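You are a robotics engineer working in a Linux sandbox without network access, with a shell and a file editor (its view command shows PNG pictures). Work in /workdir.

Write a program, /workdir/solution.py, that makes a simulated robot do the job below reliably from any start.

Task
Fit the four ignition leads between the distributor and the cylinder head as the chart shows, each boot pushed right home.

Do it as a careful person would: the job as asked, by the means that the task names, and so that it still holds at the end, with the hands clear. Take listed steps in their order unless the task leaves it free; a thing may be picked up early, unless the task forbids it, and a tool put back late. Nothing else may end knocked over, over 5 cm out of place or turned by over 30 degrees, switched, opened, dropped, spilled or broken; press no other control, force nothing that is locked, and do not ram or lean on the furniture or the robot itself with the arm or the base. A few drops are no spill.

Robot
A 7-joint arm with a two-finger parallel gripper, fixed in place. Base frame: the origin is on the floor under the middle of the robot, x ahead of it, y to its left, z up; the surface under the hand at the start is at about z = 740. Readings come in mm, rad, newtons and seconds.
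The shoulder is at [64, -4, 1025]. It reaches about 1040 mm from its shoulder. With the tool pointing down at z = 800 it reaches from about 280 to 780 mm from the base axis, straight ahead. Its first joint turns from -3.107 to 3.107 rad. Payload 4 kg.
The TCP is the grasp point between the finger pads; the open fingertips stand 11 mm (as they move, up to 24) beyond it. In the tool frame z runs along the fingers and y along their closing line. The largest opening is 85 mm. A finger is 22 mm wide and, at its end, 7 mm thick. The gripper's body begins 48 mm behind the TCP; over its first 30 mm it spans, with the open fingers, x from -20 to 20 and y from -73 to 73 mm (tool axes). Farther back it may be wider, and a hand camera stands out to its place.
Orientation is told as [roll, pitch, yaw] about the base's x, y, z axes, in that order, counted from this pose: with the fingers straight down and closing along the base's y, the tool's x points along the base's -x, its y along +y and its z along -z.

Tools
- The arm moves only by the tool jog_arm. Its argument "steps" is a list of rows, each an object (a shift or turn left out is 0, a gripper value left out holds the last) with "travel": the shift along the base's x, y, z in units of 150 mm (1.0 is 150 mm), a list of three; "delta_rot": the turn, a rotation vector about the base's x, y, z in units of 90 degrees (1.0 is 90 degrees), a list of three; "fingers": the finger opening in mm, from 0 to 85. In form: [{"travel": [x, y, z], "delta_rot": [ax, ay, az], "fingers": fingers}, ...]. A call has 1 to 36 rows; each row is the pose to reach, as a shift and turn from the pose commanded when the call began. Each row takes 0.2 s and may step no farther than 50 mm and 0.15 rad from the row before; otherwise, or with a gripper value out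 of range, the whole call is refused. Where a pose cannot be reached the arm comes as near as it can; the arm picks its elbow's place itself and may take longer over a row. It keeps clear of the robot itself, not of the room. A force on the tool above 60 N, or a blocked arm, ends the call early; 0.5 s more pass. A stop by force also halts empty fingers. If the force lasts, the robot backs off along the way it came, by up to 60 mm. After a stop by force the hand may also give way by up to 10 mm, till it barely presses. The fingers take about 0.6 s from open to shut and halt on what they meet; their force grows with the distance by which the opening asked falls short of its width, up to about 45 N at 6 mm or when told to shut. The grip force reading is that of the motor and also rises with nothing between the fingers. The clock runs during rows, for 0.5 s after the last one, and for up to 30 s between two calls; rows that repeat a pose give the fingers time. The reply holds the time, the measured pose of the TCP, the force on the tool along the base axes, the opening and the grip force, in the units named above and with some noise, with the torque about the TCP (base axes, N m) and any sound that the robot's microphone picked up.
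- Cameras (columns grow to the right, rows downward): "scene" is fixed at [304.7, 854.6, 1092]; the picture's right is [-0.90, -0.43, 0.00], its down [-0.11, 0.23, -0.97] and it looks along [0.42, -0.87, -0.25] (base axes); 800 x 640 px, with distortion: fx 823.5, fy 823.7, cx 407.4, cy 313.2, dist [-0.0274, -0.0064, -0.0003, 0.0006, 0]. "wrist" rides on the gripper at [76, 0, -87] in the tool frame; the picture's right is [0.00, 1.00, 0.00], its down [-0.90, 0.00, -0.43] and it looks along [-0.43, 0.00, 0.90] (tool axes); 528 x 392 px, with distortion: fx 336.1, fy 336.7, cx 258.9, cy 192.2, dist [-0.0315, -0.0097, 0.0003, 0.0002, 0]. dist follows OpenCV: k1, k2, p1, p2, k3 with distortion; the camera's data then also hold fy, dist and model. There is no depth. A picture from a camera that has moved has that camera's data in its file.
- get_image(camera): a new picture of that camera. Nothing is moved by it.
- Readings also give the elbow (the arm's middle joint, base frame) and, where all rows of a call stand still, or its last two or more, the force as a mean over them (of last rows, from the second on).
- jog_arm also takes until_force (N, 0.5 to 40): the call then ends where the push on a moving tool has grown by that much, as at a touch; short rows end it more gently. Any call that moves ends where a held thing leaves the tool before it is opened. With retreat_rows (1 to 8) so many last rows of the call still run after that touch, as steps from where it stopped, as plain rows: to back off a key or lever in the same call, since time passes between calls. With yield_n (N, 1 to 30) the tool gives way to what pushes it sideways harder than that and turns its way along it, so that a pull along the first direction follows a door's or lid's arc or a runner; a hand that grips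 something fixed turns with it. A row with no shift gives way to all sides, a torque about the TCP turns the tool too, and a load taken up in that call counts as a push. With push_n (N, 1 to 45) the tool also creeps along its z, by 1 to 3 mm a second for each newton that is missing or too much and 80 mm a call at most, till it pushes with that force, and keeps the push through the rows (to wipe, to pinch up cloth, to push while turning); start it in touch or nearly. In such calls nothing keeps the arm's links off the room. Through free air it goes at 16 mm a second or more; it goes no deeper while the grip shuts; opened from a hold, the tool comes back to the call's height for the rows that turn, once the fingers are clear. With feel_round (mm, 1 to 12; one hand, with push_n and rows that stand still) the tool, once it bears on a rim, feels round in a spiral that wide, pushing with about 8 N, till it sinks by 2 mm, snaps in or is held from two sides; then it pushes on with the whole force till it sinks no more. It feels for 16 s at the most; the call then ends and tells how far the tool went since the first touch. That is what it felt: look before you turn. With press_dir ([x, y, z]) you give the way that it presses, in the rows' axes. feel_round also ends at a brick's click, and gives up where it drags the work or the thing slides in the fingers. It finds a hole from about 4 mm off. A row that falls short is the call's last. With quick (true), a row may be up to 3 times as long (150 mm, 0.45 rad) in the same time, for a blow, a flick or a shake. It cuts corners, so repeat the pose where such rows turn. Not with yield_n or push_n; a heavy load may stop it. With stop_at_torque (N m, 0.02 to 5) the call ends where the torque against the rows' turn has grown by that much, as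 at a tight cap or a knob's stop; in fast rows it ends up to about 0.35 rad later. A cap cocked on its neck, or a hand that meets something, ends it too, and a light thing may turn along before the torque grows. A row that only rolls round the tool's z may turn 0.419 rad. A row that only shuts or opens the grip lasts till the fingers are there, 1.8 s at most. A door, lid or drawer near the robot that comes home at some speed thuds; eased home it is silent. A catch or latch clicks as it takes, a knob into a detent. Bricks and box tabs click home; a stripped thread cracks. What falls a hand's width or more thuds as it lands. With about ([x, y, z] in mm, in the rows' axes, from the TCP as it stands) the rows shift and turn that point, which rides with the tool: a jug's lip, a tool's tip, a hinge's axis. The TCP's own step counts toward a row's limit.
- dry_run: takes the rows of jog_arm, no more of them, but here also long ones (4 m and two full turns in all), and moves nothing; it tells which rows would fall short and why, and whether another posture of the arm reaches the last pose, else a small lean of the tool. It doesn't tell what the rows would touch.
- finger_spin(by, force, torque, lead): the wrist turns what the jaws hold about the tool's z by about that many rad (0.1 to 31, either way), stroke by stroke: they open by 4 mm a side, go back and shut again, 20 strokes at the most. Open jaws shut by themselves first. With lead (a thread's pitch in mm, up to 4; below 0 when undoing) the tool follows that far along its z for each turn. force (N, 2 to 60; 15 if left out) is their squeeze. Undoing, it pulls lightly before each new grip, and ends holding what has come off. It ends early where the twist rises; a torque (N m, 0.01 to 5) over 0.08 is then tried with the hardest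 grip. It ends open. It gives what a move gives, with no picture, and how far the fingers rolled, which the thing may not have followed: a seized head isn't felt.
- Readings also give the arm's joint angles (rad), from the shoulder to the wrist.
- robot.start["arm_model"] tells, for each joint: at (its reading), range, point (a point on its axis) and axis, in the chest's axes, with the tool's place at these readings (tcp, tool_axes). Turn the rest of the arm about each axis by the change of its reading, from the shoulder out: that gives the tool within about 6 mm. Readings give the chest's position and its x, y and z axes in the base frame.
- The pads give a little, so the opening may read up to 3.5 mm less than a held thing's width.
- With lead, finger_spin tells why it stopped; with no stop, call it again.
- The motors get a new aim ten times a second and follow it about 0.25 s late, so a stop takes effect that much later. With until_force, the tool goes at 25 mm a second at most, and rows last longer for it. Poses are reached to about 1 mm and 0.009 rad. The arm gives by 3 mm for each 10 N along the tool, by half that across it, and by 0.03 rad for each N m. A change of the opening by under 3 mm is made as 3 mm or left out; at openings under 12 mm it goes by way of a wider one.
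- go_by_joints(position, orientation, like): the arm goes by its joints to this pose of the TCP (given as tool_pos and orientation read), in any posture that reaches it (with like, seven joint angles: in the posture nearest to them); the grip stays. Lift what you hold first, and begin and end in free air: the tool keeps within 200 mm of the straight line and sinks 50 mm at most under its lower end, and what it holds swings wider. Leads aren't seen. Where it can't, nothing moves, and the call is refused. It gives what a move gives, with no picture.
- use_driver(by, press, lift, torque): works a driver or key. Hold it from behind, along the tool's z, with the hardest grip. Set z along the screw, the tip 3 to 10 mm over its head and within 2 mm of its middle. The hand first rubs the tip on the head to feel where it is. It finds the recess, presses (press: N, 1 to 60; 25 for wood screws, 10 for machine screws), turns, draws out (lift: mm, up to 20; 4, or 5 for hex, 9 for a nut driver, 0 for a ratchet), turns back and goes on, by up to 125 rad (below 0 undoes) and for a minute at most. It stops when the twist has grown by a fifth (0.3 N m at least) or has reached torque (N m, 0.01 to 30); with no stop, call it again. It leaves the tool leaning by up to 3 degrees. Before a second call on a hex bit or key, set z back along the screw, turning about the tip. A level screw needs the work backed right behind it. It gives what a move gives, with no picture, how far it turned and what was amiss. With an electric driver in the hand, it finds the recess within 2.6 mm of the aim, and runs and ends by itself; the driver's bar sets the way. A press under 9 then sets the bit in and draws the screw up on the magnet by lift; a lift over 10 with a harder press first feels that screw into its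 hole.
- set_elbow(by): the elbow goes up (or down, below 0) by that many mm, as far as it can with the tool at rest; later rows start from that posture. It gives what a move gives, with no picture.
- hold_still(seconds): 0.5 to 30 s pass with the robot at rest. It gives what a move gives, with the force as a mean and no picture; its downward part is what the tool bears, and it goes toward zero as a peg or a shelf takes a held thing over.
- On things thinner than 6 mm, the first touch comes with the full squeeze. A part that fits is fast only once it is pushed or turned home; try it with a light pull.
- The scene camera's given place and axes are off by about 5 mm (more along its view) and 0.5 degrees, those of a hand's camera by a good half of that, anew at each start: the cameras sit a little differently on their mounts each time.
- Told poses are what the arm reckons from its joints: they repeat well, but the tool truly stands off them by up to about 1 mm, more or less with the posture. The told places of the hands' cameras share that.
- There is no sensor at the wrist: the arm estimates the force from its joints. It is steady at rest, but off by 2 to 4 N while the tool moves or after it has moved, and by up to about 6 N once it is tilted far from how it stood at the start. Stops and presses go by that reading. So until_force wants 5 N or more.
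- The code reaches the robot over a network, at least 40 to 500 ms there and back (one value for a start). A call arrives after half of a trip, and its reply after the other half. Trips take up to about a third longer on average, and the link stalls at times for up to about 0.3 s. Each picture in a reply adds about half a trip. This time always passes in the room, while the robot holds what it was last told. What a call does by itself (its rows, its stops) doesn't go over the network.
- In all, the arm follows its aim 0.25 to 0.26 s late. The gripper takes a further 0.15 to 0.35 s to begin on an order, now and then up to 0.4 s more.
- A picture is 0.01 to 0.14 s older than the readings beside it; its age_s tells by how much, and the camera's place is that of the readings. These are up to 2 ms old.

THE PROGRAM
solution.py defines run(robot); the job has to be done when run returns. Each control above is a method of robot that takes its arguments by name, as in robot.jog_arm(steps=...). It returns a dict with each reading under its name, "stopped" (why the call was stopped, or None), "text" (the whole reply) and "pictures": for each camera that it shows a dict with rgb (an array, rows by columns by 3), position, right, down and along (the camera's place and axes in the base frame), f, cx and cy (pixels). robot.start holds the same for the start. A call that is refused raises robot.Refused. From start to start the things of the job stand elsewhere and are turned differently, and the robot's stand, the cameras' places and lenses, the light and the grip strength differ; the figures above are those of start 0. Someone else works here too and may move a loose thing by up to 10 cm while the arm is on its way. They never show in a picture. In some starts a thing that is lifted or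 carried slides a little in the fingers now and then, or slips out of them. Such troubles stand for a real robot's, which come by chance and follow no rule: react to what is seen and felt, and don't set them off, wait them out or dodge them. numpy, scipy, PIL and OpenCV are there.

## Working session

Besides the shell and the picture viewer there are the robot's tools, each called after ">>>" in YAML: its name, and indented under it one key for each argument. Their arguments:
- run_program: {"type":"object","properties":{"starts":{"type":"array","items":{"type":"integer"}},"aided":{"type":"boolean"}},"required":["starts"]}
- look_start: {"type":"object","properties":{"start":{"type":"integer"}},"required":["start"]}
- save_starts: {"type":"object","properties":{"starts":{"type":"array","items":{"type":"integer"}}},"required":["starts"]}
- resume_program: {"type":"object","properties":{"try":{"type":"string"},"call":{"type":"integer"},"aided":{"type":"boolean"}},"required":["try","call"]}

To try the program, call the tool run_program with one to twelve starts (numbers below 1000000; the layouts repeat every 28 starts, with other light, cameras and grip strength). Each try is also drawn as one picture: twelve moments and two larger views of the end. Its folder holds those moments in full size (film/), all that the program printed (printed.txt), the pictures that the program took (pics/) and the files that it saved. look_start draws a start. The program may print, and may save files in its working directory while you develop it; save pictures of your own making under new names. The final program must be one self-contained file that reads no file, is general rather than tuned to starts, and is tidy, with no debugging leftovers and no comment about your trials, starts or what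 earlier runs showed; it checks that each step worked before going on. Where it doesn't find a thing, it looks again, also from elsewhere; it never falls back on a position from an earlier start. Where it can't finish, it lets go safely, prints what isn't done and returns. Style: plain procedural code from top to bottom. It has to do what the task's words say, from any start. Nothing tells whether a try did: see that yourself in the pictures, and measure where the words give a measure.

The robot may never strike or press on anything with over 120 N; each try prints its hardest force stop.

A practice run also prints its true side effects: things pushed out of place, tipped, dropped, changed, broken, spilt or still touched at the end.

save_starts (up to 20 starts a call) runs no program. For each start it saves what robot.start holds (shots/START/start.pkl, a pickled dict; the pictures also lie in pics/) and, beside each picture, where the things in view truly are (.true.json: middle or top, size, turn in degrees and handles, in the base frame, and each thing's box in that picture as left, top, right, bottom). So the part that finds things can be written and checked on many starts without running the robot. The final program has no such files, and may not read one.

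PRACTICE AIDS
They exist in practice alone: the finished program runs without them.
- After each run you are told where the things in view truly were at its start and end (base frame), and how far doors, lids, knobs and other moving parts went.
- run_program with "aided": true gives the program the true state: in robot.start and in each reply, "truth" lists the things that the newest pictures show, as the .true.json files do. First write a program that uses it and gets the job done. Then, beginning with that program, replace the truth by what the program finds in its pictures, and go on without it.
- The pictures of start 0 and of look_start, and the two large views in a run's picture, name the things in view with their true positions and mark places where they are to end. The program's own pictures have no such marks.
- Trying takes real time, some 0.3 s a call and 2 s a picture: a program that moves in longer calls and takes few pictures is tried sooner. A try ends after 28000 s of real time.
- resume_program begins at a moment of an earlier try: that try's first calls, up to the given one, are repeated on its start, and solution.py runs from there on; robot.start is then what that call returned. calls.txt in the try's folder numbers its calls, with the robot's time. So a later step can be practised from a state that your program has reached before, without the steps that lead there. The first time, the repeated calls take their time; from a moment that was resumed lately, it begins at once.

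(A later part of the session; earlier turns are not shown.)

```bash
cd /workdir && sed -n 520,1040p solution.py
```

```text
    return best_boot(views, at, np.tile(directions, (6, 1)), 0.03)


def bareness(views, name):
    """How bright the views are where a socket's boot would be, against its surroundings; under a half with a boot."""
    socket, offsets, shares = S['sockets'][name], np.arange(-16, 17), [0.5]
    for v in views:
        side = unit(np.cross(UP, v['position'] - socket))
        pixels = project(v, socket + np.arange(0, BODY, 2)[:, None, None] * UP + offsets[:, None] * side)
        r, _, b = sample(v['rgb'], pixels).transpose(2, 0, 1)
        seen = (sample(v['maps'], pixels)[..., SHOWN] > 0.99) & (b < r + 10)
        if seen.any():
            shares += list(r[seen & (np.abs(offsets) <= 5)] / (np.percentile(r[seen], 80) + 1))
    return np.mean(shares)


def standing_height(views, name):
    """How far the boot in a socket stands proud of it, by where its cable begins in the views."""
    socket, heights, evidence = S['sockets'][name], np.arange(-3, PIN, 0.25), 0
    for v in views:
        level = unit(v['position'] - socket) * (1, 1, 0)
        near = unit(level)
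        seated = socket + (BOOT - 0.5) * UP + 2.7 * near + np.outer(np.arange(-3, 4), np.cross(UP, near))
        m = sample(v['maps'], project(v, seated + heights[:, None, None] * UP))
        evidence = evidence + level @ level * (m[..., SHOWN].min(1) / 2 - m[..., BLUE].max(1))
    return heights[np.argmax(np.cumsum(evidence))]


def join(boot, other, cable):
    boot.update(mate=other, cable=cable)
    other.update(mate=boot, cable=cable[::-1])


def read_bench(views):
    """All boots in the views, loose or in a socket, each with its cable and the boot at its other end."""
    boots = [{'at': S['sockets'][name] + height * UP, 'd': -UP, 'socket': name, 'mate': None}
             for name, height in S['plugged'].items()]
    for boot in find_boots(views):
        if is_new(boot, boots):
            boots.append(boot)
    for homing in (False, True):
        single, links = [b for b in boots if b['mate'] is None], []
        for boot in single:
            others = [b for b in single if b is not boot and length(tail(b) - tail(boot)) < CABLE]
            if others or not homing:
                cable, ways = trace_cable(views, boot, others, homing)
                boot.setdefault('cable', cable)
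                links += ways
        for _, cable, boot, other in sorted(links, key=lambda link: link[0]):
            if boot['mate'] is None and other['mate'] is None:
                join(boot, other, cable)
        for boot in single:
            if homing or boot['mate'] or S['partner'].get(boot['socket']) in S['plugged']:
                continue
            other = boot_at_end(views, boot['cable'])
            if other and (other['score'] > 0.2 or boot['socket']) and is_new(other, boots):
                join(boot, other, boot['cable'][:np.argmin(length(boot['cable'] - tail(other))) + 1])
                boots.append(other)
    return boots


# ---------------------------------------------------------------- the hand and the room round it

def finger_parts(width):
    """The fingers as convex slabs in the tool frame: their corners and the spacing of test points on them."""
    h = width / 2
    tip = np.sqrt(57.5 ** 2 - (h - 5.5) ** 2) - 33.4
    swing = np.arcsin(37 / 57.5) - np.arcsin((h - 5.5) / 57.5) - 0.12
    ky, kz = 30.6 + 31.7 * np.cos(swing), -83.5 + 31.7 * np.sin(swing)
    outlines = [(11, [(h, tip), (h + 7, tip), (h, tip - 37), (h + 7, tip - 37)], 6),
                (9, [(h + 7, tip - 15), (h + 12, tip - 18), (h + 7, tip - 37), (h + 19, tip - 37)], 9),
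                (14, [(h + 3, tip - 37), (h + 19, tip - 38), (h + 3, tip - 55), (h + 34, tip - 50)], 10),
                (20, [(h + 2, tip - 39), (h + 14, tip - 39), (7, -78), (20, -78)], 14),
                (12, [(h + 20, tip - 54), (h + 31, tip - 48), (ky - 20, kz - 14), (ky + 8, kz)], 14)]
    return [(np.array([(x, side * y, z) for x in (-half, half) for y, z in outline], float), pitch)
            for half, outline, pitch in outlines for side in (-1, 1)]


def box(lo, hi):
    return np.array([(x, y, z) for x in (lo[0], hi[0]) for z in (lo[2], hi[2]) for y in (lo[1], hi[1])], float)


def hand_model(width):
    """The hand at an opening: points on it, the room that each should keep, and the planes of its convex parts."""
    if width not in S['hands']:
        lens = box((-14, -13, -28), (14, 13, -1)) @ LENS_AXES.T + LENS_AT
        parts = finger_parts(width) + [
            (box((-30, -37, -105), (30, 37, -66)), 20), (box((-38, -38, -150), (38, 38, -105)), 26),
            (box((-60, -20, -122), (-36, 20, -86)), 14), (lens, 14), (box((36, -8, -122), (80, 8, -100)), 16),
            (box((36, -45, -160), (76, 45, -126)), 20), (box((-42, -42, -350), (42, 42, -150)), 42)]
        points = []
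        for corners, pitch in parts:
            c = corners.reshape(2, 2, 2, 3)
            counts = [int(np.ceil(length(np.diff(c, axis=k)).max() / pitch)) + 1 for k in range(3)]
            u = np.stack(np.meshgrid(*[np.linspace(0, 1, n) for n in counts], indexing='ij'), -1).reshape(-1, 3)
            u = u[((u == 0) | (u == 1)).any(1)]
            w = np.stack([1 - u, u], -1)
            points.append(np.einsum('ni,nj,nk,ijkx->nx', w[:, 0], w[:, 1], w[:, 2], c))
        points = np.concatenate(points)
        jaws = box((-11, -width / 2, -13), (11, width / 2, 24))
        planes = [np.unique(ConvexHull(c).equations.round(5), axis=0) for c in [c for c, _ in parts] + [jaws]]
        S['hands'][width] = points, 0.6 + 0.05 * (24 - points[:, 2]), planes
    return S['hands'][width]


def solid_gap(P):
    """The distance of points from the bench, the chart, the distributor and the head."""
    x, y, z = np.moveaxis(((P - S['origin']) @ spin(S['yaw'])).astype(np.float32), -1, 0).copy()
    gap = np.inf
    for lo, hi in BLOCKS:
        flat = np.maximum(np.maximum(lo[0] - x, x - hi[0]), np.maximum(lo[1] - y, y - hi[1]))
        gap = np.minimum(gap, np.maximum(flat, np.maximum(lo[2] - z, z - hi[2])))
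    for px, py, radius, height in POSTS:
        flat = np.sqrt((x - px) ** 2 + (y - py) ** 2) - radius
        gap = np.minimum(gap, np.maximum(flat, np.maximum(-9 - z, z - height)))
    return gap


def in_sight(view, point):
    """Whether no engine part stands between the camera and the point."""
    return solid_gap(point + np.arange(12, 150, 8.0)[:, None] * unit(view['position'] - point)).min() > -3


def hand_room(p, R, width):
    """For each pose, the room that the hand has to spare from solid things."""
    points, margin, _ = hand_model(width)
    return (solid_gap(p[:, None] + points @ R.transpose(0, 2, 1)) - margin).min(1)


def clutter(boots, without=()):
    """Balls (x, y, z, radius, cost of touching) that cover the boots and their cables, but for some boots' own."""
    balls = [np.zeros((0, 5))]
    for boot in boots:
        if any(boot is b for b in without):
            continue
        cost = 6.0 if boot['socket'] else 1.5
        balls.append([(*(boot['at'] + s * boot['d']), radius, cost)
                      for s, radius in ((9, 4), (-4, 8), (-11, 8), (-18, 8), (-25, 8), (-34, 6))])
        if not any(boot['mate'] is b for b in without):
            cable = boot['cable']
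            cost = np.where(solid_gap(cable) < 12, 1.0, 0.25) * (1 if boot['mate'] is None else 0.5)
            balls.append(np.column_stack([cable, np.full(len(cable), 3.0), cost]))
    return np.concatenate(balls)


def touch_cost(p, R, width, balls, jaws=True):
    """For each pose, the cost of the balls that the hand touches, or has between its jaws."""
    local = (balls[:, :3] - p[:, None]) @ R
    near = (np.abs(local[..., 0] - 20) < 100) & (np.abs(local[..., 1]) < width / 2 + 60) & (local[..., 2] < 45)
    points = local[near]
    planes = hand_model(width)[2]
    gap = np.full(near.shape, 99.0)
    gap[near] = np.min([(part[:, :3] @ points.T + part[:, 3:]).max(0) for part in planes[:None if jaws else -1]], 0)
    return ramp(gap - balls[:, 3], 4, -2) ** 2 @ balls[:, 4]


# ---------------------------------------------------------------- the arm's model

def read_arm(start):
    arm = {key: np.array(value, float) for key, value in start['arm_model'].items()}
    arm['axis'] = unit(arm['axis'])
    arm['tool_axes'] = Rotation.from_matrix(arm['tool_axes'].T).as_matrix()
    arm['chest'] = np.array(start['chest position'], float)
    arm['cross'] = np.cross(np.eye(3), arm['axis'][:, None])
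    return arm


def arm_poses(Q):
    """For rows of joint angles: the TCP, the tool's axes, the Jacobian (m, rad) and the joints' places."""
    arm = S['arm']
    R, shift = np.tile(np.eye(3), (len(Q), 1, 1)), arm['chest']
    axes, joints = np.empty((2, len(Q), 7, 3))
    for j, (axis, point, K) in enumerate(zip(arm['axis'], arm['point'], arm['cross'])):
        axes[:, j], joints[:, j] = R @ axis, R @ point + shift
        angle = (Q[:, j] - arm['at'][j])[:, None, None]
        R = R @ (np.eye(3) + np.sin(angle) * K + (1 - np.cos(angle)) * (K @ K))
        shift = joints[:, j] - R @ point
    p = R @ arm['tcp'] + shift
    J = np.concatenate([np.cross(axes, p[:, None] - joints) / 1000, axes], 2).transpose(0, 2, 1)
    return p, R @ arm['tool_axes'], J, joints


def solve_arm(Q, p, R, rounds):
    """Moves postures toward poses by the least joint motion; gives them and whether each arrived."""
    for _ in range(rounds):
        now, axes, J, _ = arm_poses(Q)
        error = np.concatenate([(p - now) / 1000, turn_of(R @ axes.transpose(0, 2, 1))], 1)
        Jt = J.transpose(0, 2, 1)
        change = (Jt @ np.linalg.solve(J @ Jt + 1e-4 * np.eye(6), error[..., None]))[..., 0]
        change /= np.maximum(1, np.abs(change).max(1, keepdims=True) / 0.5)
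        Q = np.clip(Q + change, *S['arm']['range'].T)
    return Q, length(error) < 0.005


def seed_postures(p):
    """Postures to start from for a TCP at p: the elbow up or to a side, the wrist either way round."""
    return np.array([(np.radians(bearing(p)) + 0.5 * elbow, 0.4, elbow, 1.5, roll, bend, twist)
                     for elbow in (-1.2, -0.5, 0.0, 0.5, 1.2)
                     for roll, bend in ((0, 1), (0, -0.8), (1.5, 0.8), (-1.5, 0.8))
                     for twist in (-1.8, 0.0, 1.8)])


def posture_cost(Q):
    """The cost of postures that near a joint's end, put the elbow low or behind, or the forearm near something."""
    lo, hi = S['arm']['range'].T
    joints = arm_poses(Q)[3]
    forearm = joints[:, 3:4] + np.linspace(0, 1, 6)[:, None] * (joints[:, 5:6] - joints[:, 3:4])
    return (8 * (ramp(np.minimum(Q - lo, hi - Q), 0.3, 0) ** 3).sum(1)
            + 3 * ramp(Q[:, 1], -0.15, -0.3) + 3 * ramp(Q[:, 3], 0.7, 0.2) ** 2
            + 3 * ramp(joints[:, 3, 2], BENCH_Z + 380, BENCH_Z + 200) + 20 * ramp(solid_gap(forearm).min(1), 95, 70))


def way_cost(poses):
    """The best posture to start a way through the poses from, and its cost."""
    Q, arrived = solve_arm(seed_postures(poses[0][0]), *poses[0], 20)
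    starts = Q = Q[arrived]
    cost = np.zeros(len(Q))
    for p, R in between(poses, 45, 0.25):
        if not len(Q):
            break
        before = Q
        Q, arrived = solve_arm(Q, p, R, 3)
        strain = 3 * ramp(np.abs(Q - before).max(1), 0.35, 0.8) + 0.7 * ramp(np.abs(Q[:, 5]), 0.4, 0.1)
        cost = np.maximum(cost, posture_cost(Q) + strain)
        keep = arrived & (cost < 6)
        starts, Q, cost = starts[keep], Q[keep], cost[keep]
    if not len(Q):
        return None, np.inf
    cost = cost + 0.03 * length(starts - REST_POSTURE)
    return starts[np.argmin(cost)], cost.min()


def wrist_from_shoulder(p, R):
    arm = S['arm']
    return p - R[..., 2] * length(arm['tcp'] - arm['point'][5]) - arm['chest'] - arm['point'][1]


def within_reach(p, R):
    """For each pose, whether the wrist is neither too near the shoulder nor too far from it."""
    span = length(wrist_from_shoulder(p, R))
    return (span > 280) & (span < 722)


def drawn_in(p, R):
    """The pose, shifted toward the robot at its own height if it would stretch the arm."""
    wrist = wrist_from_shoulder(p, R)
    excess = length(wrist[:2]) - np.sqrt(670 ** 2 - wrist[2] ** 2)
    return p - max(excess, 0) * heading(bearing(wrist)), R


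# ---------------------------------------------------------------- moving

def pose_now():
    turn = Rotation.from_euler('xyz', S['reply']['orientation']).as_matrix()
    return np.array(S['reply']['tool_pos'], float), turn @ FINGERS_DOWN


def posture_now():
    return np.array(S['reply']['joint angles'], float)


def force_now():
    return np.array(S['reply']['ft_force'], float)


def jog(robot, steps, **options):
    S['reply'] = robot.jog_arm(steps=steps, **options)
    S['snaps'] += 'snap' in (S['reply'].get('heard') or '')
    S['stops'] += bool(S['reply']['stopped'])
    return S['reply']


def set_fingers(robot, width):
    if abs(S['reply']['grip_width'] - width) > 3:
        jog(robot, [{'fingers': float(width)}])


def move(robot, poses, step=30.0, turn=0.13, **options):
    """Takes the tool through the poses; tells whether it arrived."""
    p0, R0 = pose_now()
    rows = between([(p0, R0)] + list(poses), step, turn)
    for first in range(0, len(rows), 36):
        part = rows[first:first + 36]
        steps = [{'travel': ((p - p0) / 150).tolist(), 'delta_rot': (turn_of(R @ R0.T) / (np.pi / 2)).tolist()}
                 for p, R in part]
        if jog(robot, steps, **options)['stopped']:
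            return False
        p0, R0 = part[-1]
    p, R = pose_now()
    return length(p - p0) < 4 and length(turn_of(R @ R0.T)) < 0.05


def nudge(robot, shift):
    """Shifts the pose that the arm aims at, wherever the tool is held back; gives the reply."""
    rows = int(np.ceil(length(shift) / 8 + 0.01))
    return jog(robot, [{'travel': (shift * min(k / rows, 1) / 150).tolist()} for k in range(1, rows + 2)])


def raised(q, height):
    """The posture with the hand lifted by `height` and drawn in a little."""
    p, R, _, _ = arm_poses(q[None])
    return solve_arm(q[None], p + height * (UP - 0.4 * heading(bearing(p[0]))), R, 6)[0][0]


def route_cost(route, width, balls):
    """The cost of what the hand would come near, going by the joints through the postures; infinite if it strikes."""
    Q = np.concatenate([np.linspace(a, b, int(np.abs(b - a).max() / 0.06) + 2) for a, b in zip(route, route[1:])])
    p, R, _, _ = arm_poses(Q)
    room, touch = hand_room(p, R, width), touch_cost(p, R, width, balls + (0, 0, 0, 10, 0))
    wanted = min(25, room[0] - 1, room[-1] - 1)
    if room.min() < min(8, wanted - 2):
        return np.inf
    return max(0, wanted - room.min()) + max(0, touch.max() - max(touch[0], touch[-1]))


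def go_to(robot, q):
    """Goes to a posture by the joints, or else takes the tool along the same way; tells whether it arrived."""
    p, R, _, _ = arm_poses(np.linspace(posture_now(), q, 7)[1:])
    angles = Rotation.from_matrix(R[-1] @ FINGERS_DOWN).as_euler('xyz')
    try:
        S['reply'] = robot.go_by_joints(position=p[-1].tolist(), orientation=angles.tolist(), like=q.tolist())
    except robot.Refused:
        return move(robot, zip(p, R))
    return not S['reply']['stopped']


def best_route(start, goal):
    """The postures through which the empty hand meets least; None if it would strike something."""
    routes = [[start, goal]] + [[start, raised(start, h), raised(goal, h), goal] for h in (60, 140)]
    upright = [np.r_[q[0] / 2, 0.0, q[2] / 2, 0.9, q[4:]] for q in (start, (start + goal) / 2, goal)]
    for through in ([REST_POSTURE], upright[1:2], upright[::2]):
        routes += [[start] + through + [goal], routes[2][:2] + through + routes[2][2:]]
    width = WIDE if S['reply']['grip_width'] > AJAR + 5 else AJAR
    balls, costs = clutter(S['boots']), []
    for route in routes:
        costs.append(route_cost(route, width, balls))
        if costs[-1] == 0:
            break
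    return routes[np.argmin(costs)] if np.isfinite(costs).any() else None


def travel(robot, goal):
    """Takes the empty hand to a posture, clear of everything; tells whether it arrived."""
    route = best_route(posture_now(), goal)
    return bool(route) and all(go_to(robot, q) for a, b in zip(route, route[1:]) for q in leg_stops(a, b))


def leg_stops(a, b):
    """Postures from a to b, so close together that the tool goes nearly straight between them."""
    p = arm_poses(np.linspace(a, b, 9))[0]
    if length(p - np.linspace(p[0], p[-1], 9)).max() < 120 and p[:, 2].min() > min(p[0, 2], p[-1, 2]) - 35:
        return [b]
    return leg_stops(a, (a + b) / 2) + leg_stops((a + b) / 2, b)


def eye_postures(eye, target, near, rolls):
    """Postures that look from `eye` at `target`, the camera rolled by some of `rolls`, and their costs."""
    along = unit(target - eye)
    right = unit(np.cross(along, heading(S['yaw']) + 0.5 * UP))
    camera = np.stack([right, np.cross(along, right), along], 1)
    R = Rotation.from_matrix([camera @ spin(roll) @ LENS_AXES.T for roll in rolls]).as_matrix()
    p = eye - R @ LENS_AT
    balls = clutter(S['boots']) + (0, 0, 0, 12, 0)
    free = within_reach(p, R) & (hand_room(p, R, WIDE) > 15) & (touch_cost(p, R, WIDE, balls) == 0)
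    if not free.any():
        return np.zeros((0, 7)), np.zeros(0)
    seeds = np.repeat([near, REST_POSTURE], free.sum(), 0)
    Q, arrived = solve_arm(seeds, np.tile(p[free], (2, 1)), np.tile(R[free], (2, 1, 1)), 20)
    cost = posture_cost(Q) + 0.4 * length(Q - near) + 0.2 * length(Q - REST_POSTURE)
    return Q[arrived], cost[arrived]


def look(robot, eye, target, rolls=(-30, -15, 0, 15, 30)):
    """A view of `target` from `eye`, or from as near there as the arm gets; None if it can't."""
    for share in (0, 0.1, 0.2, 0.3, 0.45):
        Q, cost = eye_postures(eye + share * (np.array([430, 0, BENCH_Z + 400]) - eye), target, posture_now(), rolls)
        if len(Q) and travel(robot, Q[np.argmin(cost)]):
            return take_view(robot)
    return None


# ---------------------------------------------------------------- planning a grip and its way to a socket

def make_hold(slant, flipped, bite):
    """A boot in the tool frame, `slant` degrees off the fingers, whose corners reach `bite` past its axis.

    The hand leans off the boot toward `out`. The camera is on the pin's side, or on the cable's if `flipped`.
    """
    s, c = np.sin(np.radians(slant)), np.cos(np.radians(slant))
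    mirror = np.array([-1 if flipped else 1, 1, 1])
    d, out = np.array([s, 0, c]) * mirror, np.array([c, 0, -s]) * mirror
    return {'at': (11 * s + 24 * c + 3.5) * d + (bite - 11 * c - 24 * s) * out, 'd': d, 'out': out,
            'back': unit(out - UP), 'kind': (slant, flipped, bite)}


def carrying(hold, at, R):
    """The pose with the tool's axes R that has the held boot at `at`."""
    return at - R @ hold['at'], R


def hold_pose(hold, at, d, out):
    """The tool's pose that puts the held boot at `at`, pointing along `d`, with the hand leaning toward `out`."""
    def axes(d, out):
        side = unit(np.cross(d, out))
        return np.stack([d, side, np.cross(d, side)], 1)
    return carrying(hold, at, axes(d, out) @ axes(hold['d'], hold['out']).T)


def backed(pose, hold, distance, lift=0.0):
    """The pose with the fingers drawn off the boot."""
    return pose[0] + distance * pose[1] @ hold['back'] + lift * UP, pose[1]


def stance_costs(poses, hold, width, balls):
    """For poses at a boot: the cost of what the open hand meets there and on its way off; infinite if barred."""
    p, R = stacked(poses)
    cost = np.where(within_reach(p, R), 0.0, np.inf)
    for distance, lift, weight in ((0, 0, 1.0), (15, 0, 0.4), (30, 0, 0.3), (45, 0, 0.3), (45, 35, 0.3), (45, 70, 0.3)):
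        ok = np.isfinite(cost)
        if ok.any():
            there = backed((p[ok], R[ok]), hold, distance, lift)
            cost[ok] += np.where(hand_room(*there, width) > 0, weight * touch_cost(*there, width, balls), np.inf)
    return cost


def grips_on(boot, kinds, bites, balls):
    """The ways to grip a boot, each with its cost; `kinds` lists (slant, flipped, cost) and `bites` (bite, cost)."""
    at, d = boot['at'], boot['d']
    top = unit(UP - d[2] * d + 1e-6 * across(d)[0])
    own = np.column_stack([boot['cable'], np.tile((2.0, 0.3), (len(boot['cable']), 1))])
    grips = []
    for slant, flipped, dislike in kinds:
        for bite, shallow in bites:
            hold = make_hold(slant, flipped, bite)
            poses = [hold_pose(hold, at, d, turned(d * np.radians(roll)) @ top) for roll in range(-180, 180, 20)]
            for width, narrow in ((AJAR, 0.0), (NARROW, 0.8)):
                costs = stance_costs(poses, hold, width, balls) + touch_cost(*stacked(poses), width, own, jaws=False)
                grips += [{'boot': boot, 'hold': hold, 'pose': pose, 'width': width,
                           'cost': cost + dislike + shallow + narrow + repeat_cost(pose)}
                          for pose, cost in zip(poses, costs) if np.isfinite(cost)]
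                poses = [pose for pose, cost in zip(poses, costs) if cost > 0.8]
                if not poses:
                    break
    return grips


def repeat_cost(pose):
    """The cost of gripping where, and as, a grip has just failed."""
    return sum(1.5 + 1.5 * (length(turn_of(R @ pose[1].T)) < 0.3)
               for p, R in filter(None, S['misses']) if length(p - pose[0]) < 30)


def righting(grip):
    """The turn that points the gripped boot down, and the bearing toward which the hand then leans."""
    swing = turn_onto(grip['boot']['d'], -UP)
    return swing, bearing(turned(swing) @ grip['pose'][1] @ grip['hold']['out'])


def droop_bearing(grip):
    """The bearing toward which the cable will hang once the boot is righted: off the hand, toward its own curl."""
    boot = grip['boot']
    if boot['socket']:
        return bearing(boot['cable'][-1] - boot['at'])
    side = across(boot['d'])[0]
    side = side if (boot['cable'][:20] - boot['at']).mean(0) @ side > 0 else -side
    return bearing(turned(righting(grip)[0]) @ (0.8 * side - 0.6 * UP))


def free_side(name):
    """The side (1 is left) where a socket's lead rests between its two fittings; leads go in from left to right."""
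    return 1 if '1' in (name, S['partner'][name]) else -1


def landing_spots(name, balls):
    """Places on the bench, beside the engine, for the free end of the lead in a socket, and their costs."""
    angles = np.arange(55, 121, 5)
    spots = S['sockets'][name] + 205 * np.array([heading(S['yaw'] + free_side(name) * angle) for angle in angles])
    spots[:, 2] = BENCH_Z
    room = length(spots[:, None, :2] - balls[:, :2]).min(1, initial=99)
    walls = np.min([solid_gap(spots + 35 * heading(a) + 10 * UP) for a in range(0, 360, 45)], 0) < 9
    return spots, ((angles - 80) / 40) ** 2 + 1.5 * ramp(room, 45, 10) + 3 * walls


def first_end_options(grip, name, lean, landing):
    """For a lead that is loose at both ends: (cost, turn about the vertical, where to be as the free end lands)."""
    about = wrap(lean - grip['lean'])
    droop = grip['droop'] + about
    spots, costs = landing
    costs = costs + (wrap(bearing(spots - S['sockets'][name]) - droop) / 45) ** 2
    best = np.argmin(costs)
    return [(costs[best] + abs(turn) / 600, turn, spots[best] - 152 * heading(droop))
            for turn in (about, about - 360 * np.sign(about)) if abs(turn) < 290]


def lifting_stops(boot, side):
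    """The places through which a boot rises till its lead hangs free; higher to cross the engine to `side`."""
    over = (boot['at'] + boot['cable'].mean(0)) / 2
    top = np.r_[over[:2], BENCH_Z + (300 if on_side(over) * side > 0 else 420)]
    return boot['at'] + 30 * UP, boot['at'] + 90 * UP + 0.3 * (over - boot['at']), top


def first_end_way(grip, name, about, out):
    """Lifts the lead clear, turns it, and comes down so that its free end trails away from the socket."""
    hold, R, socket = grip['hold'], grip['pose'][1], S['sockets'][name]
    swing = righting(grip)[0]
    steep = min(np.linspace(0, 1, 11), key=lambda share: (turned(share * swing) @ R)[2, 2])
    lift = lifting_stops(grip['boot'], free_side(name))
    stops = [(at, share, 0) for at, share in zip(lift, (0, 0, steep))] + [(np.r_[out[:2], lift[-1][2]], steep, about)]
    stops += [(np.r_[out[:2], BENCH_Z + height], 1, about) for height in (270, 125)]
    stops += [(socket + height * UP, 1, about) for height in (45, HOVER)]
    way = [carrying(hold, at, spin(turn) @ turned(share * swing) @ R) for at, share, turn in stops]
    return way[:2] + [drawn_in(*pose) for pose in way[2:5]] + way[5:]


def second_end_options(grip, name, lean):
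    """For a lead that is fitted at one end: (cost, turn about the vertical, swing about the fitted end).

    The hand leans away from the fitted end all the way, so that the cable can't ride over a finger's knuckle.
    """
    root = grip['boot']['mate']['at']
    start, end = bearing(grip['boot']['at'] - root), bearing(S['sockets'][name] - root)
```

```bash
cd /workdir && sed -n 1040,1560p solution.py
```

```text
    start, end = bearing(grip['boot']['at'] - root), bearing(S['sockets'][name] - root)
    before, after, sweep = wrap(grip['lean'] - start), wrap(lean - end), wrap(end - start)
    twist = after - before - sweep
    cost = (before / 70) ** 2 + (twist / 300) ** 2 + ramp(abs(after), 55, 100) + 6 * ramp(abs(after), 100, 130)
    return [(cost, sweep + after - before, sweep)]


def second_end_way(grip, name, about, sweep, height, radius, beyond):
    """Swings the boot round the lead's fitted end, at a height and radius, to above its socket."""
    boot, hold, R = grip['boot'], grip['hold'], grip['pose'][1]
    root, socket, swing = boot['mate']['at'], S['sockets'][name], righting(grip)[0]
    marks = (0, 0.3, 0.75, 1)
    radii = (length((boot['at'] - root)[:2]), radius, radius, length((socket - root)[:2]))
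    heights = (boot['at'][2] + 20, socket[2] + height, socket[2] + height, socket[2] + 35)
    bearings = bearing(boot['at'] - root) + np.array([0, 0.1 * sweep, sweep + np.sign(sweep) * beyond, sweep])
    way = []
    for s in (0, 0.15, 0.3, 0.41, 0.52, 0.64, 0.75, 0.88, 1):
        at = root + np.interp(s, marks, radii) * heading(np.interp(s, marks, bearings))
        at[2] = np.interp(s, marks, heights)
        A = spin(about * ramp(s, 0.1, 0.8)) @ turned(swing * ramp(s, 0, 0.9)) @ R
        way.append(carrying(hold, at, A))
    return way + [carrying(hold, socket + HOVER * UP, A)]


def carry_cost(grip, way, balls):
    """The cost of what the hand and its boot meet along a way; infinite if it is solid or the cable too short."""
    hold, mate = grip['hold'], grip['boot']['mate']
    p, R = stacked(between(way, 12, 0.15))
    boot = p[:, None] + (hold['at'] + np.arange(10, -41, -10)[:, None] * hold['d']) @ R.transpose(0, 2, 1)
    taut = 0
    if mate is not None and mate['socket']:
        chord = boot[:, -1] - tail(mate)
        bends = np.arccos(np.clip([unit(chord) @ UP, (unit(chord) * (R @ hold['d'])).sum(1)], -1, 1))
        needed = length(chord) + 20 * (bends - np.sin(bends)).sum(0)
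        if needed.max() > max(CABLE - 15, needed[0] + 3):
            return np.inf
        taut = ramp(needed[len(needed) // 4:].max(), CABLE - 50, CABLE - 15)
    if solid_gap(boot[:-3]).min() < 10 or hand_room(p[::2], R[::2], SHUT).min() < 3:
        return np.inf
    gap = length(boot[:, :, None] - balls[:, :3]).min(1) - balls[:, 3]
    return taut + 0.3 * (touch_cost(p, R, SHUT, balls).sum() + (ramp(gap, 18, 6) @ balls[:, 4]).sum())


def best_way(grip, name, about, swing, balls):
    """The cheapest way for a gripped boot to above a socket, and its cost."""
    mate = grip['boot']['mate']
    if mate is None or not mate['socket']:
        way = first_end_way(grip, name, about, swing)
        return way, carry_cost(grip, way, balls)
    best = (None, np.inf)
    # Low ways come first: they push a fitted cable aside, where a high one may come down inside its loop.
    for extra, *shape in ((0, 45, 150, 0), (0.1, 35, 155, 0), (0.2, 45, 130, 0), (0.5, 70, 130, 0), (1.2, 100, 130, 0),
                          (1.5, 125, 130, 0), (3, 125, 100, 15), (3, 150, 100, 15), (3, 170, 75, 25)):
        if best[1] > extra + 0.1:
            way = second_end_way(grip, name, about, swing, *shape)
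            cost = carry_cost(grip, way, balls) + extra
            if cost < best[1]:
                best = (way, cost)
    return best


def pinned_cost(boot):
    """The cost of lifting a lead that has another lying over it."""
    above = clutter(S['boots'], both_ends(boot))[:, None, :3] - boot['cable']
    return 2.0 * ((length(above[..., :2]) < 5) & (above[..., 2] > 1)).any()


def plan_fit(boots, name, limit):
    """The cheapest plan (grip, way, starting posture) to take one of the boots to a socket; None if over `limit`."""
    kinds = [(25, False, 0.1), (35, False, 0.0), (45, False, 0.0), (55, False, 0.3), (65, False, 0.6),
             (75, True, 0.5), (90, True, 1.0)]
    leans = np.arange(0, 360, 15) + S['yaw']
    options = []
    for boot in boots:
        second = boot['mate'] is not None and boot['mate']['socket']
        balls = clutter(S['boots'], [boot] if second else both_ends(boot))
        awkward = 0 if second else pinned_cost(boot) + 1.5 * (on_side(boot['at']) * free_side(name) < 0)
        landing, at_socket = landing_spots(name, balls), {}
        for grip in grips_on(boot, kinds, ((11.0, 0.0), (5.8, 0.4), (4.5, 1.5)), clutter(S['boots'], [boot])):
            hold = grip['hold']
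            grip.update(lean=righting(grip)[1], droop=droop_bearing(grip))
            if hold['kind'] not in at_socket:
                poses = [hold_pose(hold, S['sockets'][name], -UP, heading(lean)) for lean in leans]
                at_socket[hold['kind']] = stance_costs(poses, hold, AJAR, balls)
            for lean, cost in zip(leans, at_socket[hold['kind']] + grip['cost'] + awkward):
                if cost < limit:
                    turns = (second_end_options(grip, name, lean) if second
                             else first_end_options(grip, name, lean, landing))
                    options += [(cost + more, about, swing, grip, balls) for more, about, swing in turns]
    options.sort(key=lambda option: option[0])
    plan, tried = None, {}
    for cost, about, swing, grip, balls in options:
        if cost > limit or sum(tried.values()) > (40 if plan else 250):
            break
        if tried.get(id(grip), 0) >= 8:
            continue
        tried[id(grip)] = tried.get(id(grip), 0) + 1
        way, meeting = best_way(grip, name, about, swing, balls)
        if cost + meeting > limit:
            continue
        hold, home = grip['hold'], (way[-1][0] - HOVER * UP, way[-1][1])
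        before, after = (backed(pose, hold, 45, 35) for pose in (grip['pose'], home))
        posture, strain = way_cost([before, grip['pose']] + way + [home, after])
        if cost + meeting + strain < limit:
            plan = dict(grip, way=way, posture=posture, cost=cost + meeting + strain)
            limit = plan['cost'] - 0.15
    return plan


def laying_way(grip, strip, ahead):
    """Lifts a loose lead clear and lays it along the bench at `strip`, the gripped end ahead (1) or behind (-1)."""
    boot, hold, R = grip['boot'], grip['hold'], grip['pose'][1]
    A = spin(S['yaw'] + 90 - 90 * ahead - bearing(boot['d'])) @ R
    stops = ((200, 300), (200, 235), (30, 70), (0, 12 + 30 * abs(boot['d'][2])))
    way = [carrying(hold, at, R) for at in lifting_stops(boot, strip)]
    way += [carrying(hold, on_bench(75 + ahead * (150 - back) * grip['endward'], strip, z), A) for back, z in stops]
    return way[:2] + [drawn_in(*pose) for pose in way[2:5]] + way[5:]


def plan_shift(boots):
    """The cheapest plan to take a loose lead by a boot or its cable and lay it out beside the engine; or None."""
    kinds = [(slant, flipped, 0.0) for slant in (70, 90) for flipped in (False, True)]
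    options = []
    for boot in boots:
        line = np.concatenate([boot['at'] - np.outer(np.arange(0, BOOT, 5), boot['d']), boot['cable']])
        line[:, 2] = np.where(np.abs(line[:, 2] - BENCH_Z) < 6, BENCH_Z + 3, line[:, 2])
        balls = clutter(S['boots'], both_ends(boot))
        strips = {}
        for strip in (-310, -240, 240, 310):
            spots = np.linspace(on_bench(-90, strip), on_bench(240, strip), 12)
            room = length(spots[:, None, :2] - balls[:, :2]).min(initial=99)
            strips[strip] = 3 * ramp(room, 60, 15) + abs(strip - on_side(boot['at'])) / 200 + pinned_cost(boot)
        for i in [3] + list(range(12, min(len(line) - 2, 34), 4)):
            d = unit(line[i - 2] - line[i + 2])
            bites = ((11.0, 0.0), (5.8, 0.3)) if i == 3 else ((8.0, 0.6), (2.0, 1.2))
            for grip in grips_on(dict(boot, at=line[i] + 14.5 * d, d=d), kinds, bites, balls):
                grip['endward'] = 1 - i / 36
                for ahead in (1, -1):
                    turn = abs(wrap(S['yaw'] + 90 - 90 * ahead - bearing(d)))
                    options += [(grip['cost'] + i / 20 + turn / 120 + cost, strip, ahead, grip, balls)
                                for strip, cost in strips.items()]
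    options.sort(key=lambda option: option[0])
    plan, limit = None, 25
    for cost, strip, ahead, grip, balls in options[:150]:
        if cost < limit:
            way = laying_way(grip, strip, ahead)
            cost += carry_cost(grip, way, balls)
        if cost < limit:
            posture, strain = way_cost([backed(grip['pose'], grip['hold'], 45, 35), grip['pose']] + way)
            if cost + strain < limit:
                plan, limit = dict(grip, way=way, posture=posture), cost + strain - 0.3
    return plan


# ---------------------------------------------------------------- looking round

def locate_engine(robot):
    """Finds the distributor and the head, then measures their sockets and the camera's mount from close by."""
    R = arm_poses(REST_POSTURE[None])[1][0]
    down = turned(turn_onto(R @ LENS_AXES[:, 2], -UP)) @ R
    for x, y in ((540, 0), (540, 150), (540, -150), (430, 0), (620, 0)):
        go_to(robot, solve_arm(REST_POSTURE[None], np.array([x, y, BENCH_Z + 320]), down, 20)[0][0])
        views = [take_view(robot)]
        score, S['origin'], S['yaw'] = find_engine(views[0])
        if score > 0.55:
            for *eye, roll in ((70, -150, 220, 90), (-50, -60, 210, 130), (90, 0, 250, 0),
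                               (-50, 60, 210, -130), (70, 150, 220, -90)):
                views.append(look(robot, on_bench(*eye), on_bench(70, 0, 60), (roll - 20, roll, roll + 20)))
            if calibrate([v for v in views if v], S['origin'], S['yaw']):
                return True
    return False


def read_chart(robot):
    """The chart as the scene camera shows it, or else the wrist camera from one of several places; or None."""
    chart = chart_in(as_view(robot.start['pictures']['scene']))
    for eye in ((0, 0, 420), (0, 150, 400), (0, -150, 400), (-40, 0, 380)):
        view = None if chart else look(robot, on_bench(*eye), on_bench(284, 0, 170), range(0, 360, 30))
        chart = chart or view and chart_in(view)
    return chart


def note_empty(name):
    S['plugged'].pop(name, None)
    S['home'].discard(name)


def survey(robot, side=0):
    """Notes the boots and cables on the whole bench, or on the engine and one side; tells whether it could look."""
    zigzag = 20 - 85 * (-1) ** (np.arange(7) + len(S['misses']))
    stations = [(x, y) for x, y in zip(zigzag, np.linspace(-310, 310, 7)) if y * side > -150]
    if on_side(pose_now()[0]) > 0 if side == 0 else side < 0:
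        stations.reverse()
    set_fingers(robot, WIDE)
    views = [look(robot, on_bench(x, y, 410), on_bench(45 + 0.2 * x, 0.9 * y)) for x, y in stations]
    views = [v for v in views if v]
    if len(views) < 2:
        return False
    for name in SOCKETS:
        bare = bareness(views, name)
        if bare > 0.55:
            note_empty(name)
        elif bare < 0.42:
            S['plugged'].setdefault(name, 2.0)
    S['home'] = {name for name in S['home'] if standing_height(views, name) < 3.5}
    S['boots'] = read_bench(views)
    return True


def measure_boot(robot, boot, near):
    """Looks at a boot closely from two sides and corrects its pose; gives the views, or None if it isn't there."""
    target = middle(boot)
    choices = []
    for slope in np.radians((35, 50, 65)):
        for about in range(0, 360, 30):
            back = np.cos(slope) * heading(about) + np.sin(slope) * UP
            if solid_gap(target + np.arange(25, 200, 8.0)[:, None] * back).min() > 12:
                Q, cost = eye_postures(target + 215 * back, target, near, range(0, 360, 30))
                if len(Q):
                    choices.append((Q[np.argmin(cost)], cost.min(), np.cross(back, boot['d'])))
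    pairs = [(a, b) for a in choices for b in choices if a is not b]
    if not pairs:
        return None
    pair = min(pairs, key=lambda c: c[0][1] + 1.05 * c[1][1] - 8 * min(length(np.cross(c[0][2], c[1][2])), 0.8))
    views = [take_view(robot) for q, _, _ in pair if travel(robot, q)]
    if boot['socket']:
        guesses = S['sockets'][boot['socket']] + np.outer(np.arange(0, PIN, 2), UP)
        boot['at'] = max(guesses, key=lambda at: sum(outline_match(v, at, -UP) for v in views))
    at, d = fit_boot(views, boot['at'], boot['d'], (6.0, 0.3))
    if len(views) < 2 or min(outline_match(v, at, d) for v in views) < 0.3:
        return None
    boot['at'], boot['d'] = at, d
    return views


# ---------------------------------------------------------------- handling a lead

def close_on(robot, plan, pose):
    """Feels its way to the gripping pose, down to the bench if that is near, and shuts the fingers there."""
    hold = plan['hold']
    gap = (pose[0] + hand_model(plan['width'])[0] @ pose[1].T)[:, 2].min() - BENCH_Z
    deep = backed(pose, hold, 0, -gap - 0.8) if -2 < gap < 2.5 else pose
    if move(robot, [backed(pose, hold, 3)], step=5, until_force=8) and move(robot, [deep] * 2):
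        set_fingers(robot, 0)


def approach(robot, plan):
    """Brings the open fingers to just short of the planned grip; tells whether they arrived."""
    set_fingers(robot, plan['width'])
    stops = [backed(plan['pose'], plan['hold'], distance) for distance in (45, 22)]
    return travel(robot, plan['posture']) and move(robot, stops, step=15)


def holding():
    return SHUT - 3 < S['reply']['grip_width'] < SHUT + 2.5


def pick(robot, plan, views):
    """Grips the planned boot after a last look at it; gives its place in the hand, or None."""
    boot, hold = plan['boot'], plan['hold']
    view = take_view(robot)
    at, d = fit_boot(views + [view], boot['at'], boot['d'], (3.0, 0.1), (2.5, 1.5))
    if outline_match(view, at, d) > 0.35:
        close_on(robot, plan, hold_pose(hold, at, d, plan['pose'][1] @ hold['out']))
    p, R = pose_now()
    return dict(hold, at=(at - p) @ R * (1, 0, 1), d=unit(d @ R * (1, 0, 1))) if holding() else None


def carry(robot, way):
    """Takes what is held along a way, but stops where its cable pulls; tells whether it arrived."""
    return move(robot, way, step=16, turn=0.1, until_force=12)


def rise(robot):
    travel(robot, raised(posture_now(), max(BENCH_Z + 270 - pose_now()[0][2], 10)))


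def let_go(robot, hold, width=AJAR):
    """Opens the fingers and lifts the hand off, sidestepping if a cable catches it; gives a view of what it left."""
    pose = pose_now()
    set_fingers(robot, width)
    move(robot, [backed(pose, hold, 25)], step=8)
    view = take_view(robot)
    p, R = backed(pose, hold, 45)
    move(robot, [(p, R)], step=15)
    for aside in np.outer((0, 50, -50, 90, -90), R[:, 1]):
        way = between([(p, R), (p + aside, R), (p + aside + 70 * UP, R)], 15, 1)
        if aside.any() and hand_room(*stacked(way), width).min() < 0:
            continue
        if move(robot, way, until_force=8):
            break
        move(robot, [(p, R)], step=15)
    rise(robot)
    return view


def put_back(robot, plan):
    """Retraces the planned way with whatever is still held, and lets go where it was picked."""
    rows = between([backed(plan['pose'], plan['hold'], 0, 3)] * 2 + plan['way'], 16, 0.1)
    (p, R), (here, axes) = stacked(rows), pose_now()
    nearest = np.argmin(length(p - here) + 100 * length(turn_of(R @ axes.T)))
    if S['reply']['grip_width'] > 2:
        move(robot, rows[nearest::-1])
    if S['reply']['grip_width'] > 2:
        let_go(robot, plan['hold'], plan['width'])
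    else:
        rise(robot)


def shift_lead(robot, boots):
    """Lays a loose lead out beside the engine, where its boots are easy to take."""
    plan = plan_shift(boots)
    S['misses'].append(plan and plan['pose'])
    if not plan or not approach(robot, plan):
        return rise(robot)
    close_on(robot, plan, plan['pose'])
    if not 2 < S['reply']['grip_width'] < SHUT + 2.5:
        let_go(robot, plan['hold'], plan['width'])
    elif carry(robot, plan['way']):
        let_go(robot, plan['hold'])
    else:
        put_back(robot, plan)


# ---------------------------------------------------------------- pushing a boot home

def seen_in_hand(robot, hold):
    """The held boot's shoulder and direction in the tool frame; its tilt shows only from the cable's side."""
    view = take_view(robot)
    p, R = pose_now()
    doubt = (3.0, 0.3 if hold['kind'][1] else 0.03)
    at, d = fit_boot([view], p + R @ hold['at'], R @ hold['d'], doubt, (5.0, 3.0, 2.5, 1.5, 1.5))
    return (at - p) @ R, d @ R


def after_sliding(robot, hold):
    """The hold, corrected by how far the boot is seen to have slid in the fingers."""
    at, d = seen_in_hand(robot, hold)
    if length(at - hold['seen'][0]) < 1 and length(d - hold['seen'][1]) < 0.035:
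        return hold
    return dict(hold, at=hold['at'] + at - hold['seen'][0], d=unit(hold['d'] + d - hold['seen'][1]), seen=(at, d))


def shoulder_height(hold, name):
    p, R = pose_now()
    return (p + R @ hold['at'] - S['sockets'][name])[2]


def ease_off(robot, rest):
    """Takes the load off the held boot."""
    for _ in range(6):
        push = force_now() - rest
        if length(push) < 4:
            break
        nudge(robot, np.clip(push * (0.2, 0.2, 0.4), -10, 10))


def wiggle(robot):
    """Rocks the held boot once round, so that its pin doesn't bind."""
    circle = [1.3 * heading(angle) for angle in range(0, 361, 45)] + [np.zeros(3)] * 2
    jog(robot, [{'travel': (shift / 150).tolist()} for shift in circle])


def press(robot, hold, name, rest):
    """Pushes the boot straight down, giving way sideways; tells whether it went 'home', met the 'rim' or 'stuck'."""
    snaps, outcome = S['snaps'], 'stuck'
    push = shift = np.zeros(3)
    for _ in range(30):
        shift = np.r_[0.2 * push[:2] + 0.5 * shift[:2], -3.0] if push[2] > 2 else -3.0 * UP
        stopped = nudge(robot, shift)['stopped']
        push, height = force_now() - rest, shoulder_height(hold, name)
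        if push[2] > 18 and height > 9.5:
            outcome = 'rim'
        elif push[2] > 30 and S['snaps'] == snaps:
            wiggle(robot)
        if outcome == 'rim' or S['snaps'] > snaps or push[2] > 49 or height < -6 or stopped:
            break
    if S['snaps'] > snaps:
        nudge(robot, -np.clip(0.75 * (42 - push[2]), 1, 7) * UP)
        wiggle(robot)
    ease_off(robot, rest)
    return 'home' if S['snaps'] > snaps else outcome


def pull_out(robot, hold, name):
    """Draws the held boot straight up out of its socket."""
    for _ in range(8):
        if shoulder_height(hold, name) > PIN or nudge(robot, 7 * UP)['stopped']:
            break
    note_empty(name)


def tipped(hold, degrees):
    """The hold with the boot turned between the pads, its pin toward the hand."""
    swing = turned(np.radians(degrees) * unit(np.cross(hold['d'], hold['out'])))
    return dict(hold, at=hold['at'] + BODY / 2 * (swing @ hold['d'] - hold['d']), d=swing @ hold['d'])


def plug_in(robot, hold, name):
    """Sets the held boot over its socket and presses it in, trying round the spot if it meets the rim."""
    socket, lean = S['sockets'][name], unit(pose_now()[1] @ hold['out'] * (1, 1, 0))
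    for tilt, aside in ((0, 0), (4.5, 0), (-4.5, 0), (9, 0), (0, 2), (0, -2), (14, 0), (-9, 0), (-14, 0)):
        hold = after_sliding(robot, hold)
        guess = tipped(hold, tilt)
        hover = hold_pose(guess, socket + aside * np.cross(UP, lean) + HOVER * UP, -UP, lean)
        if not (move(robot, [hover] * 2, step=6) and holding()):
            break
        nudge(robot, -3 * UP)
        rest = force_now()
        outcome = press(robot, guess, name, rest)
        if outcome == 'stuck' and holding():
            fresh = make_hold(*hold['kind'][:2], 9.0)
            set_fingers(robot, NARROW)
            move(robot, [hold_pose(fresh, socket + 5 * UP, -UP, lean)] * 2, step=6)
            set_fingers(robot, 0)
            outcome = press(robot, fresh, name, rest) if holding() else 'stuck'
        if outcome != 'rim':
            return outcome
        move(robot, [hover] * 2, step=6)
    return 'rim'


# ---------------------------------------------------------------- the job

def boots_for(name):
    """The boots that may go into a socket: the one that stands in it, its lead's free end, or else any loose lead's."""
    root = S['partner'][name]
    if name in S['plugged']:
        boots = [b for b in S['boots'] if b['socket'] == name]
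    else:
        boots = [b for b in S['boots'] if not b['socket']]
    return [b for b in boots if (b['mate'] and b['mate']['socket']) == (root if root in S['plugged'] else None)]


def seat_boot(robot, plan, hold, name):
    """Takes the held boot to its socket unless it stands there already, pushes it home and notes how it sits."""
    hold['seen'] = seen_in_hand(robot, hold)
    if name in S['plugged'] and name not in S['home'] and len(S['misses']) % 3:
        outcome = press(robot, hold, name, np.zeros(3))
    else:
        if name in S['plugged']:
            pull_out(robot, hold, name)
        arrived = carry(robot, plan['way'])
        if S['reply']['grip_width'] < 2:
            S['misses'].pop()
        outcome = plug_in(robot, hold, name) if arrived and holding() else 'rim'
    if outcome == 'rim':
        return put_back(robot, plan)
    height = standing_height([let_go(robot, hold)], name)
    S['plugged'][name] = max(height, 0)
    if height < (4.5 if outcome == 'home' else 1.5):
        S['plugged'][name] = 0
        S['home'].add(name)
        S['misses'].clear()


def fit_end(robot, name):
    """One try to fit a boot in a socket; a loose lead that lies awkwardly is only laid out for the next try."""
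    boots = boots_for(name)
    loose = not {name, S['partner'][name]} & set(S['plugged'])
    limit = min(6 + 4 * len(S['misses']), 16) if loose else 14
    plan = plan_fit(boots, name, limit)
    if loose and not plan:
        return shift_lead(robot, boots)
    miss = plan and plan['pose']
    views = plan and measure_boot(robot, plan['boot'], plan['posture'])
    plan = views and plan_fit([plan['boot']], name, limit + 3)
    S['misses'].append(plan['pose'] if plan else miss)
    if not plan or not approach(robot, plan):
        return rise(robot)
    hold = pick(robot, plan, views)
    if not hold:
        return let_go(robot, plan['hold'], plan['width'])
    stops = S['stops']
    seat_boot(robot, plan, hold, name)
    if S['stops'] > stops:
        # A tug on the cable can lift its boots, so both have to be pressed again.
        S['home'] -= {name, S['partner'][name]}


def fit_lead(robot, letter):
    """Fits the lead from a distributor socket to its cylinder, one end after the other, in up to ten tries."""
    ends = (letter, S['partner'][letter])
    S['misses'].clear()
    for _ in range(10):
        if S['home'].issuperset(ends):
            break
        if not survey(robot, free_side(letter) if letter in S['plugged'] and not S['misses'] else 0):
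            continue
        name, other = sorted(ends, key=lambda end: (end in S['home'], end in S['plugged']))
        if len(S['misses']) % 4 == 3 and other in S['plugged'] and name not in S['plugged']:
            # The free end can't be had: the fitted end is taken out, so that the lead is laid anew.
            name = other
        fit_end(robot, name)


def run(robot):
    S.update(reply=robot.start, arm=read_arm(robot.start), mount=np.zeros(6), hands={}, snaps=0, stops=0,
             boots=[], plugged={}, home=set(), misses=[])
    if not locate_engine(robot):
        print('Not done: the distributor and the cylinder head were not found; no lead is fitted.')
        return
    chart = read_chart(robot)
    if not chart:
        print('Not done: the chart could not be read; no lead is fitted.')
        return
    S['partner'] = {**chart, **{digit: letter for letter, digit in chart.items()}}
    for _ in range(3):
        for letter in sorted(chart, key=chart.get):
            fit_lead(robot, letter)
        survey(robot)
        if len(S['home']) == len(SOCKETS):
            break
    travel(robot, REST_POSTURE)
    for letter, digit in sorted(chart.items()):
        if S['home'] >= {letter, digit}:
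            print(f'Lead {letter}-{digit} is fitted.')
        else:
            print(f'Not done: lead {letter}-{digit} is not home at both ends.')
```

View /workdir/runs/025_start209/film.png

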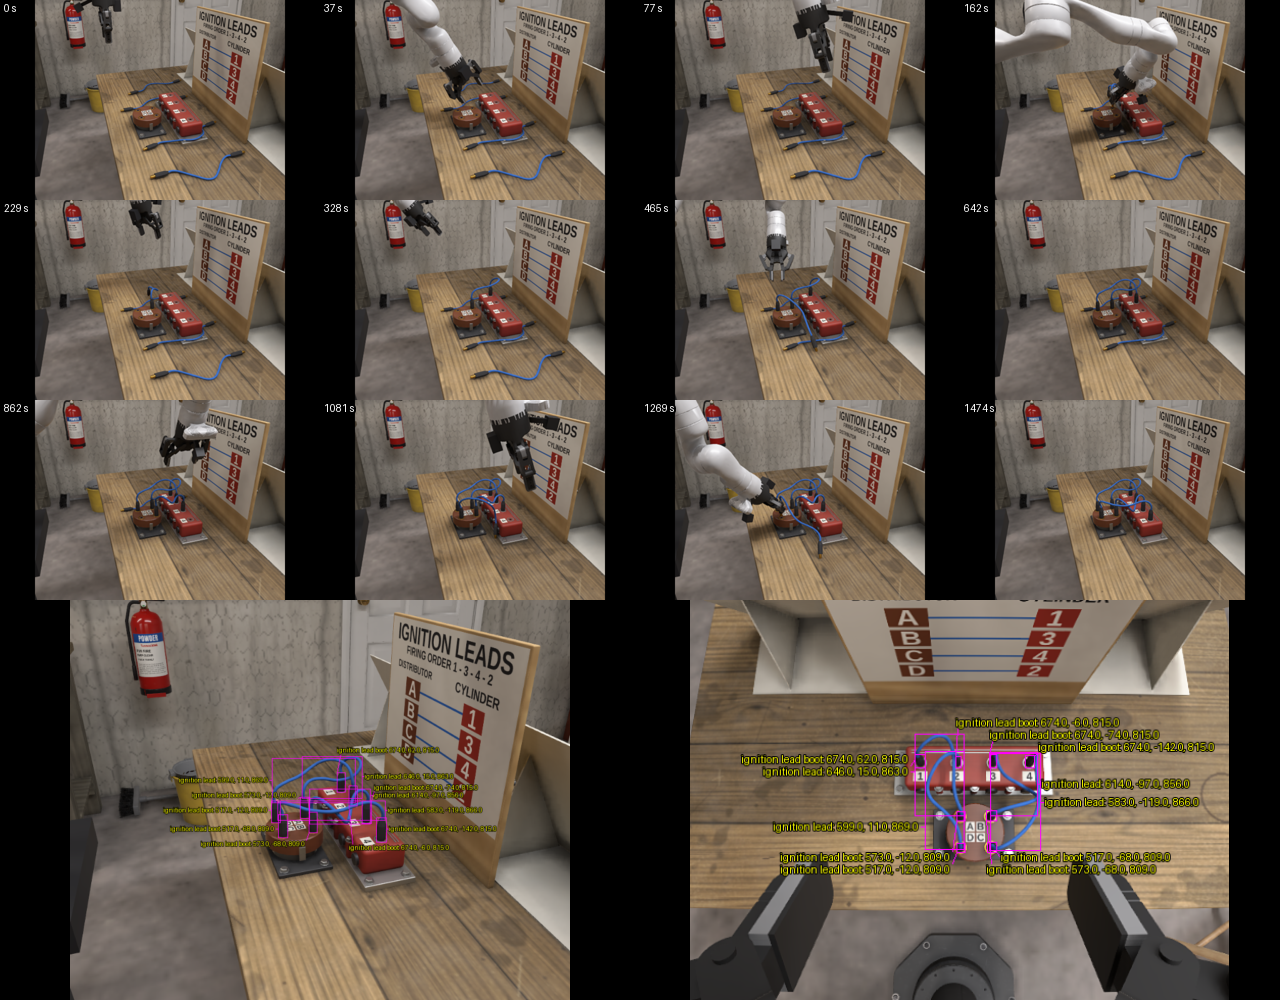

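```bash
cd /workdir && cp solution.py solution_final_v1.py && ls runs/025_start209 runs/025_start209/film && head -c 1500 runs/025_start209/calls.txt; for d in runs/025_*; do echo $d $(grep -ci "thud" $d/calls.txt) $(grep -ci "stopped\|left the" $d/calls.txt); done
```

```text
runs/025_start209:
calls.txt
film
film.png
pics
printed.txt
solution.py

runs/025_start209/film:
00_0s.png
01_37s.png
02_77s.png
03_162s.png
04_229s.png
05_328s.png
06_465s.png
07_642s.png
08_862s.png
09_1081s.png
10_1269s.png
11_1474s.png
1 8.3 s go_by_joints
2 9.8 s hold_still
3 10.1 s get_image
4 13.9 s go_by_joints
5 15.3 s hold_still
6 15.6 s get_image
7 19.2 s go_by_joints
8 20.5 s hold_still
9 20.8 s get_image
10 24.4 s go_by_joints
11 25.8 s hold_still
12 26.1 s get_image
13 27.7 s go_by_joints
14 31.3 s go_by_joints
15 34.9 s go_by_joints
16 36.7 s go_by_joints
17 38.1 s hold_still
18 38.4 s get_image
19 42.0 s go_by_joints
20 43.3 s hold_still
21 43.7 s get_image
22 52.4 s go_by_joints
23 53.8 s hold_still
24 54.2 s get_image
25 56.9 s go_by_joints
26 58.3 s hold_still
27 58.7 s get_image
28 62.0 s go_by_joints
29 63.4 s hold_still
30 63.9 s get_image
31 66.9 s go_by_joints
32 68.2 s hold_still
33 68.6 s get_image
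34 71.5 s go_by_joints
35 72.8 s hold_still
36 73.2 s get_image
37 76.8 s go_by_joints
38 78.1 s hold_still
39 78.5 s get_image
40 82.1 s go_by_joints
41 83.5 s hold_still
42 83.8 s get_image
43 90.7 s go_by_joints
44 97.5 s go_by_joints
45 98.9 s go_by_joints
46 100.3 s hold_still
47 100.7 s get_image
48 102.4 s go_by_joints
49 107.1 s go_by_joints
50 108.7 s go_by_joints
51 110.0 s hold_still
52 110.4 s get_image
53 112.9 s jog_arm
54 115.2 s go_by_joints
55 117.0 s jog_arm
56 118.4 s hold_still
57 118.8 s get_image
58 120.7 s jog_arm
59 121.9 s jog_arm
60 123.3 s jog_arm
61 124.6 s hold_still
62 125.0 s get_image
63 147.8 s jog_arm
64 161.8 s jog_arm
65 163.1 s hold_still
66 163.6 s get_image
67 165.0 s jog_arm
68 166.2 s jog_arm
69 167.4 s jog_arm
70 168.7 s jog_arm
71 170.0 s jog_arm
72runs/025_start200 0 0
runs/025_start201 0 0
runs/025_start202 0 0
runs/025_start203 0 0
runs/025_start204 0 0
runs/025_start205 0 0
runs/025_start206 0 0
runs/025_start207 0 0
runs/025_start208 0 0
runs/025_start209 0 0
runs/025_start210 0 0
runs/025_start211 0 0
```

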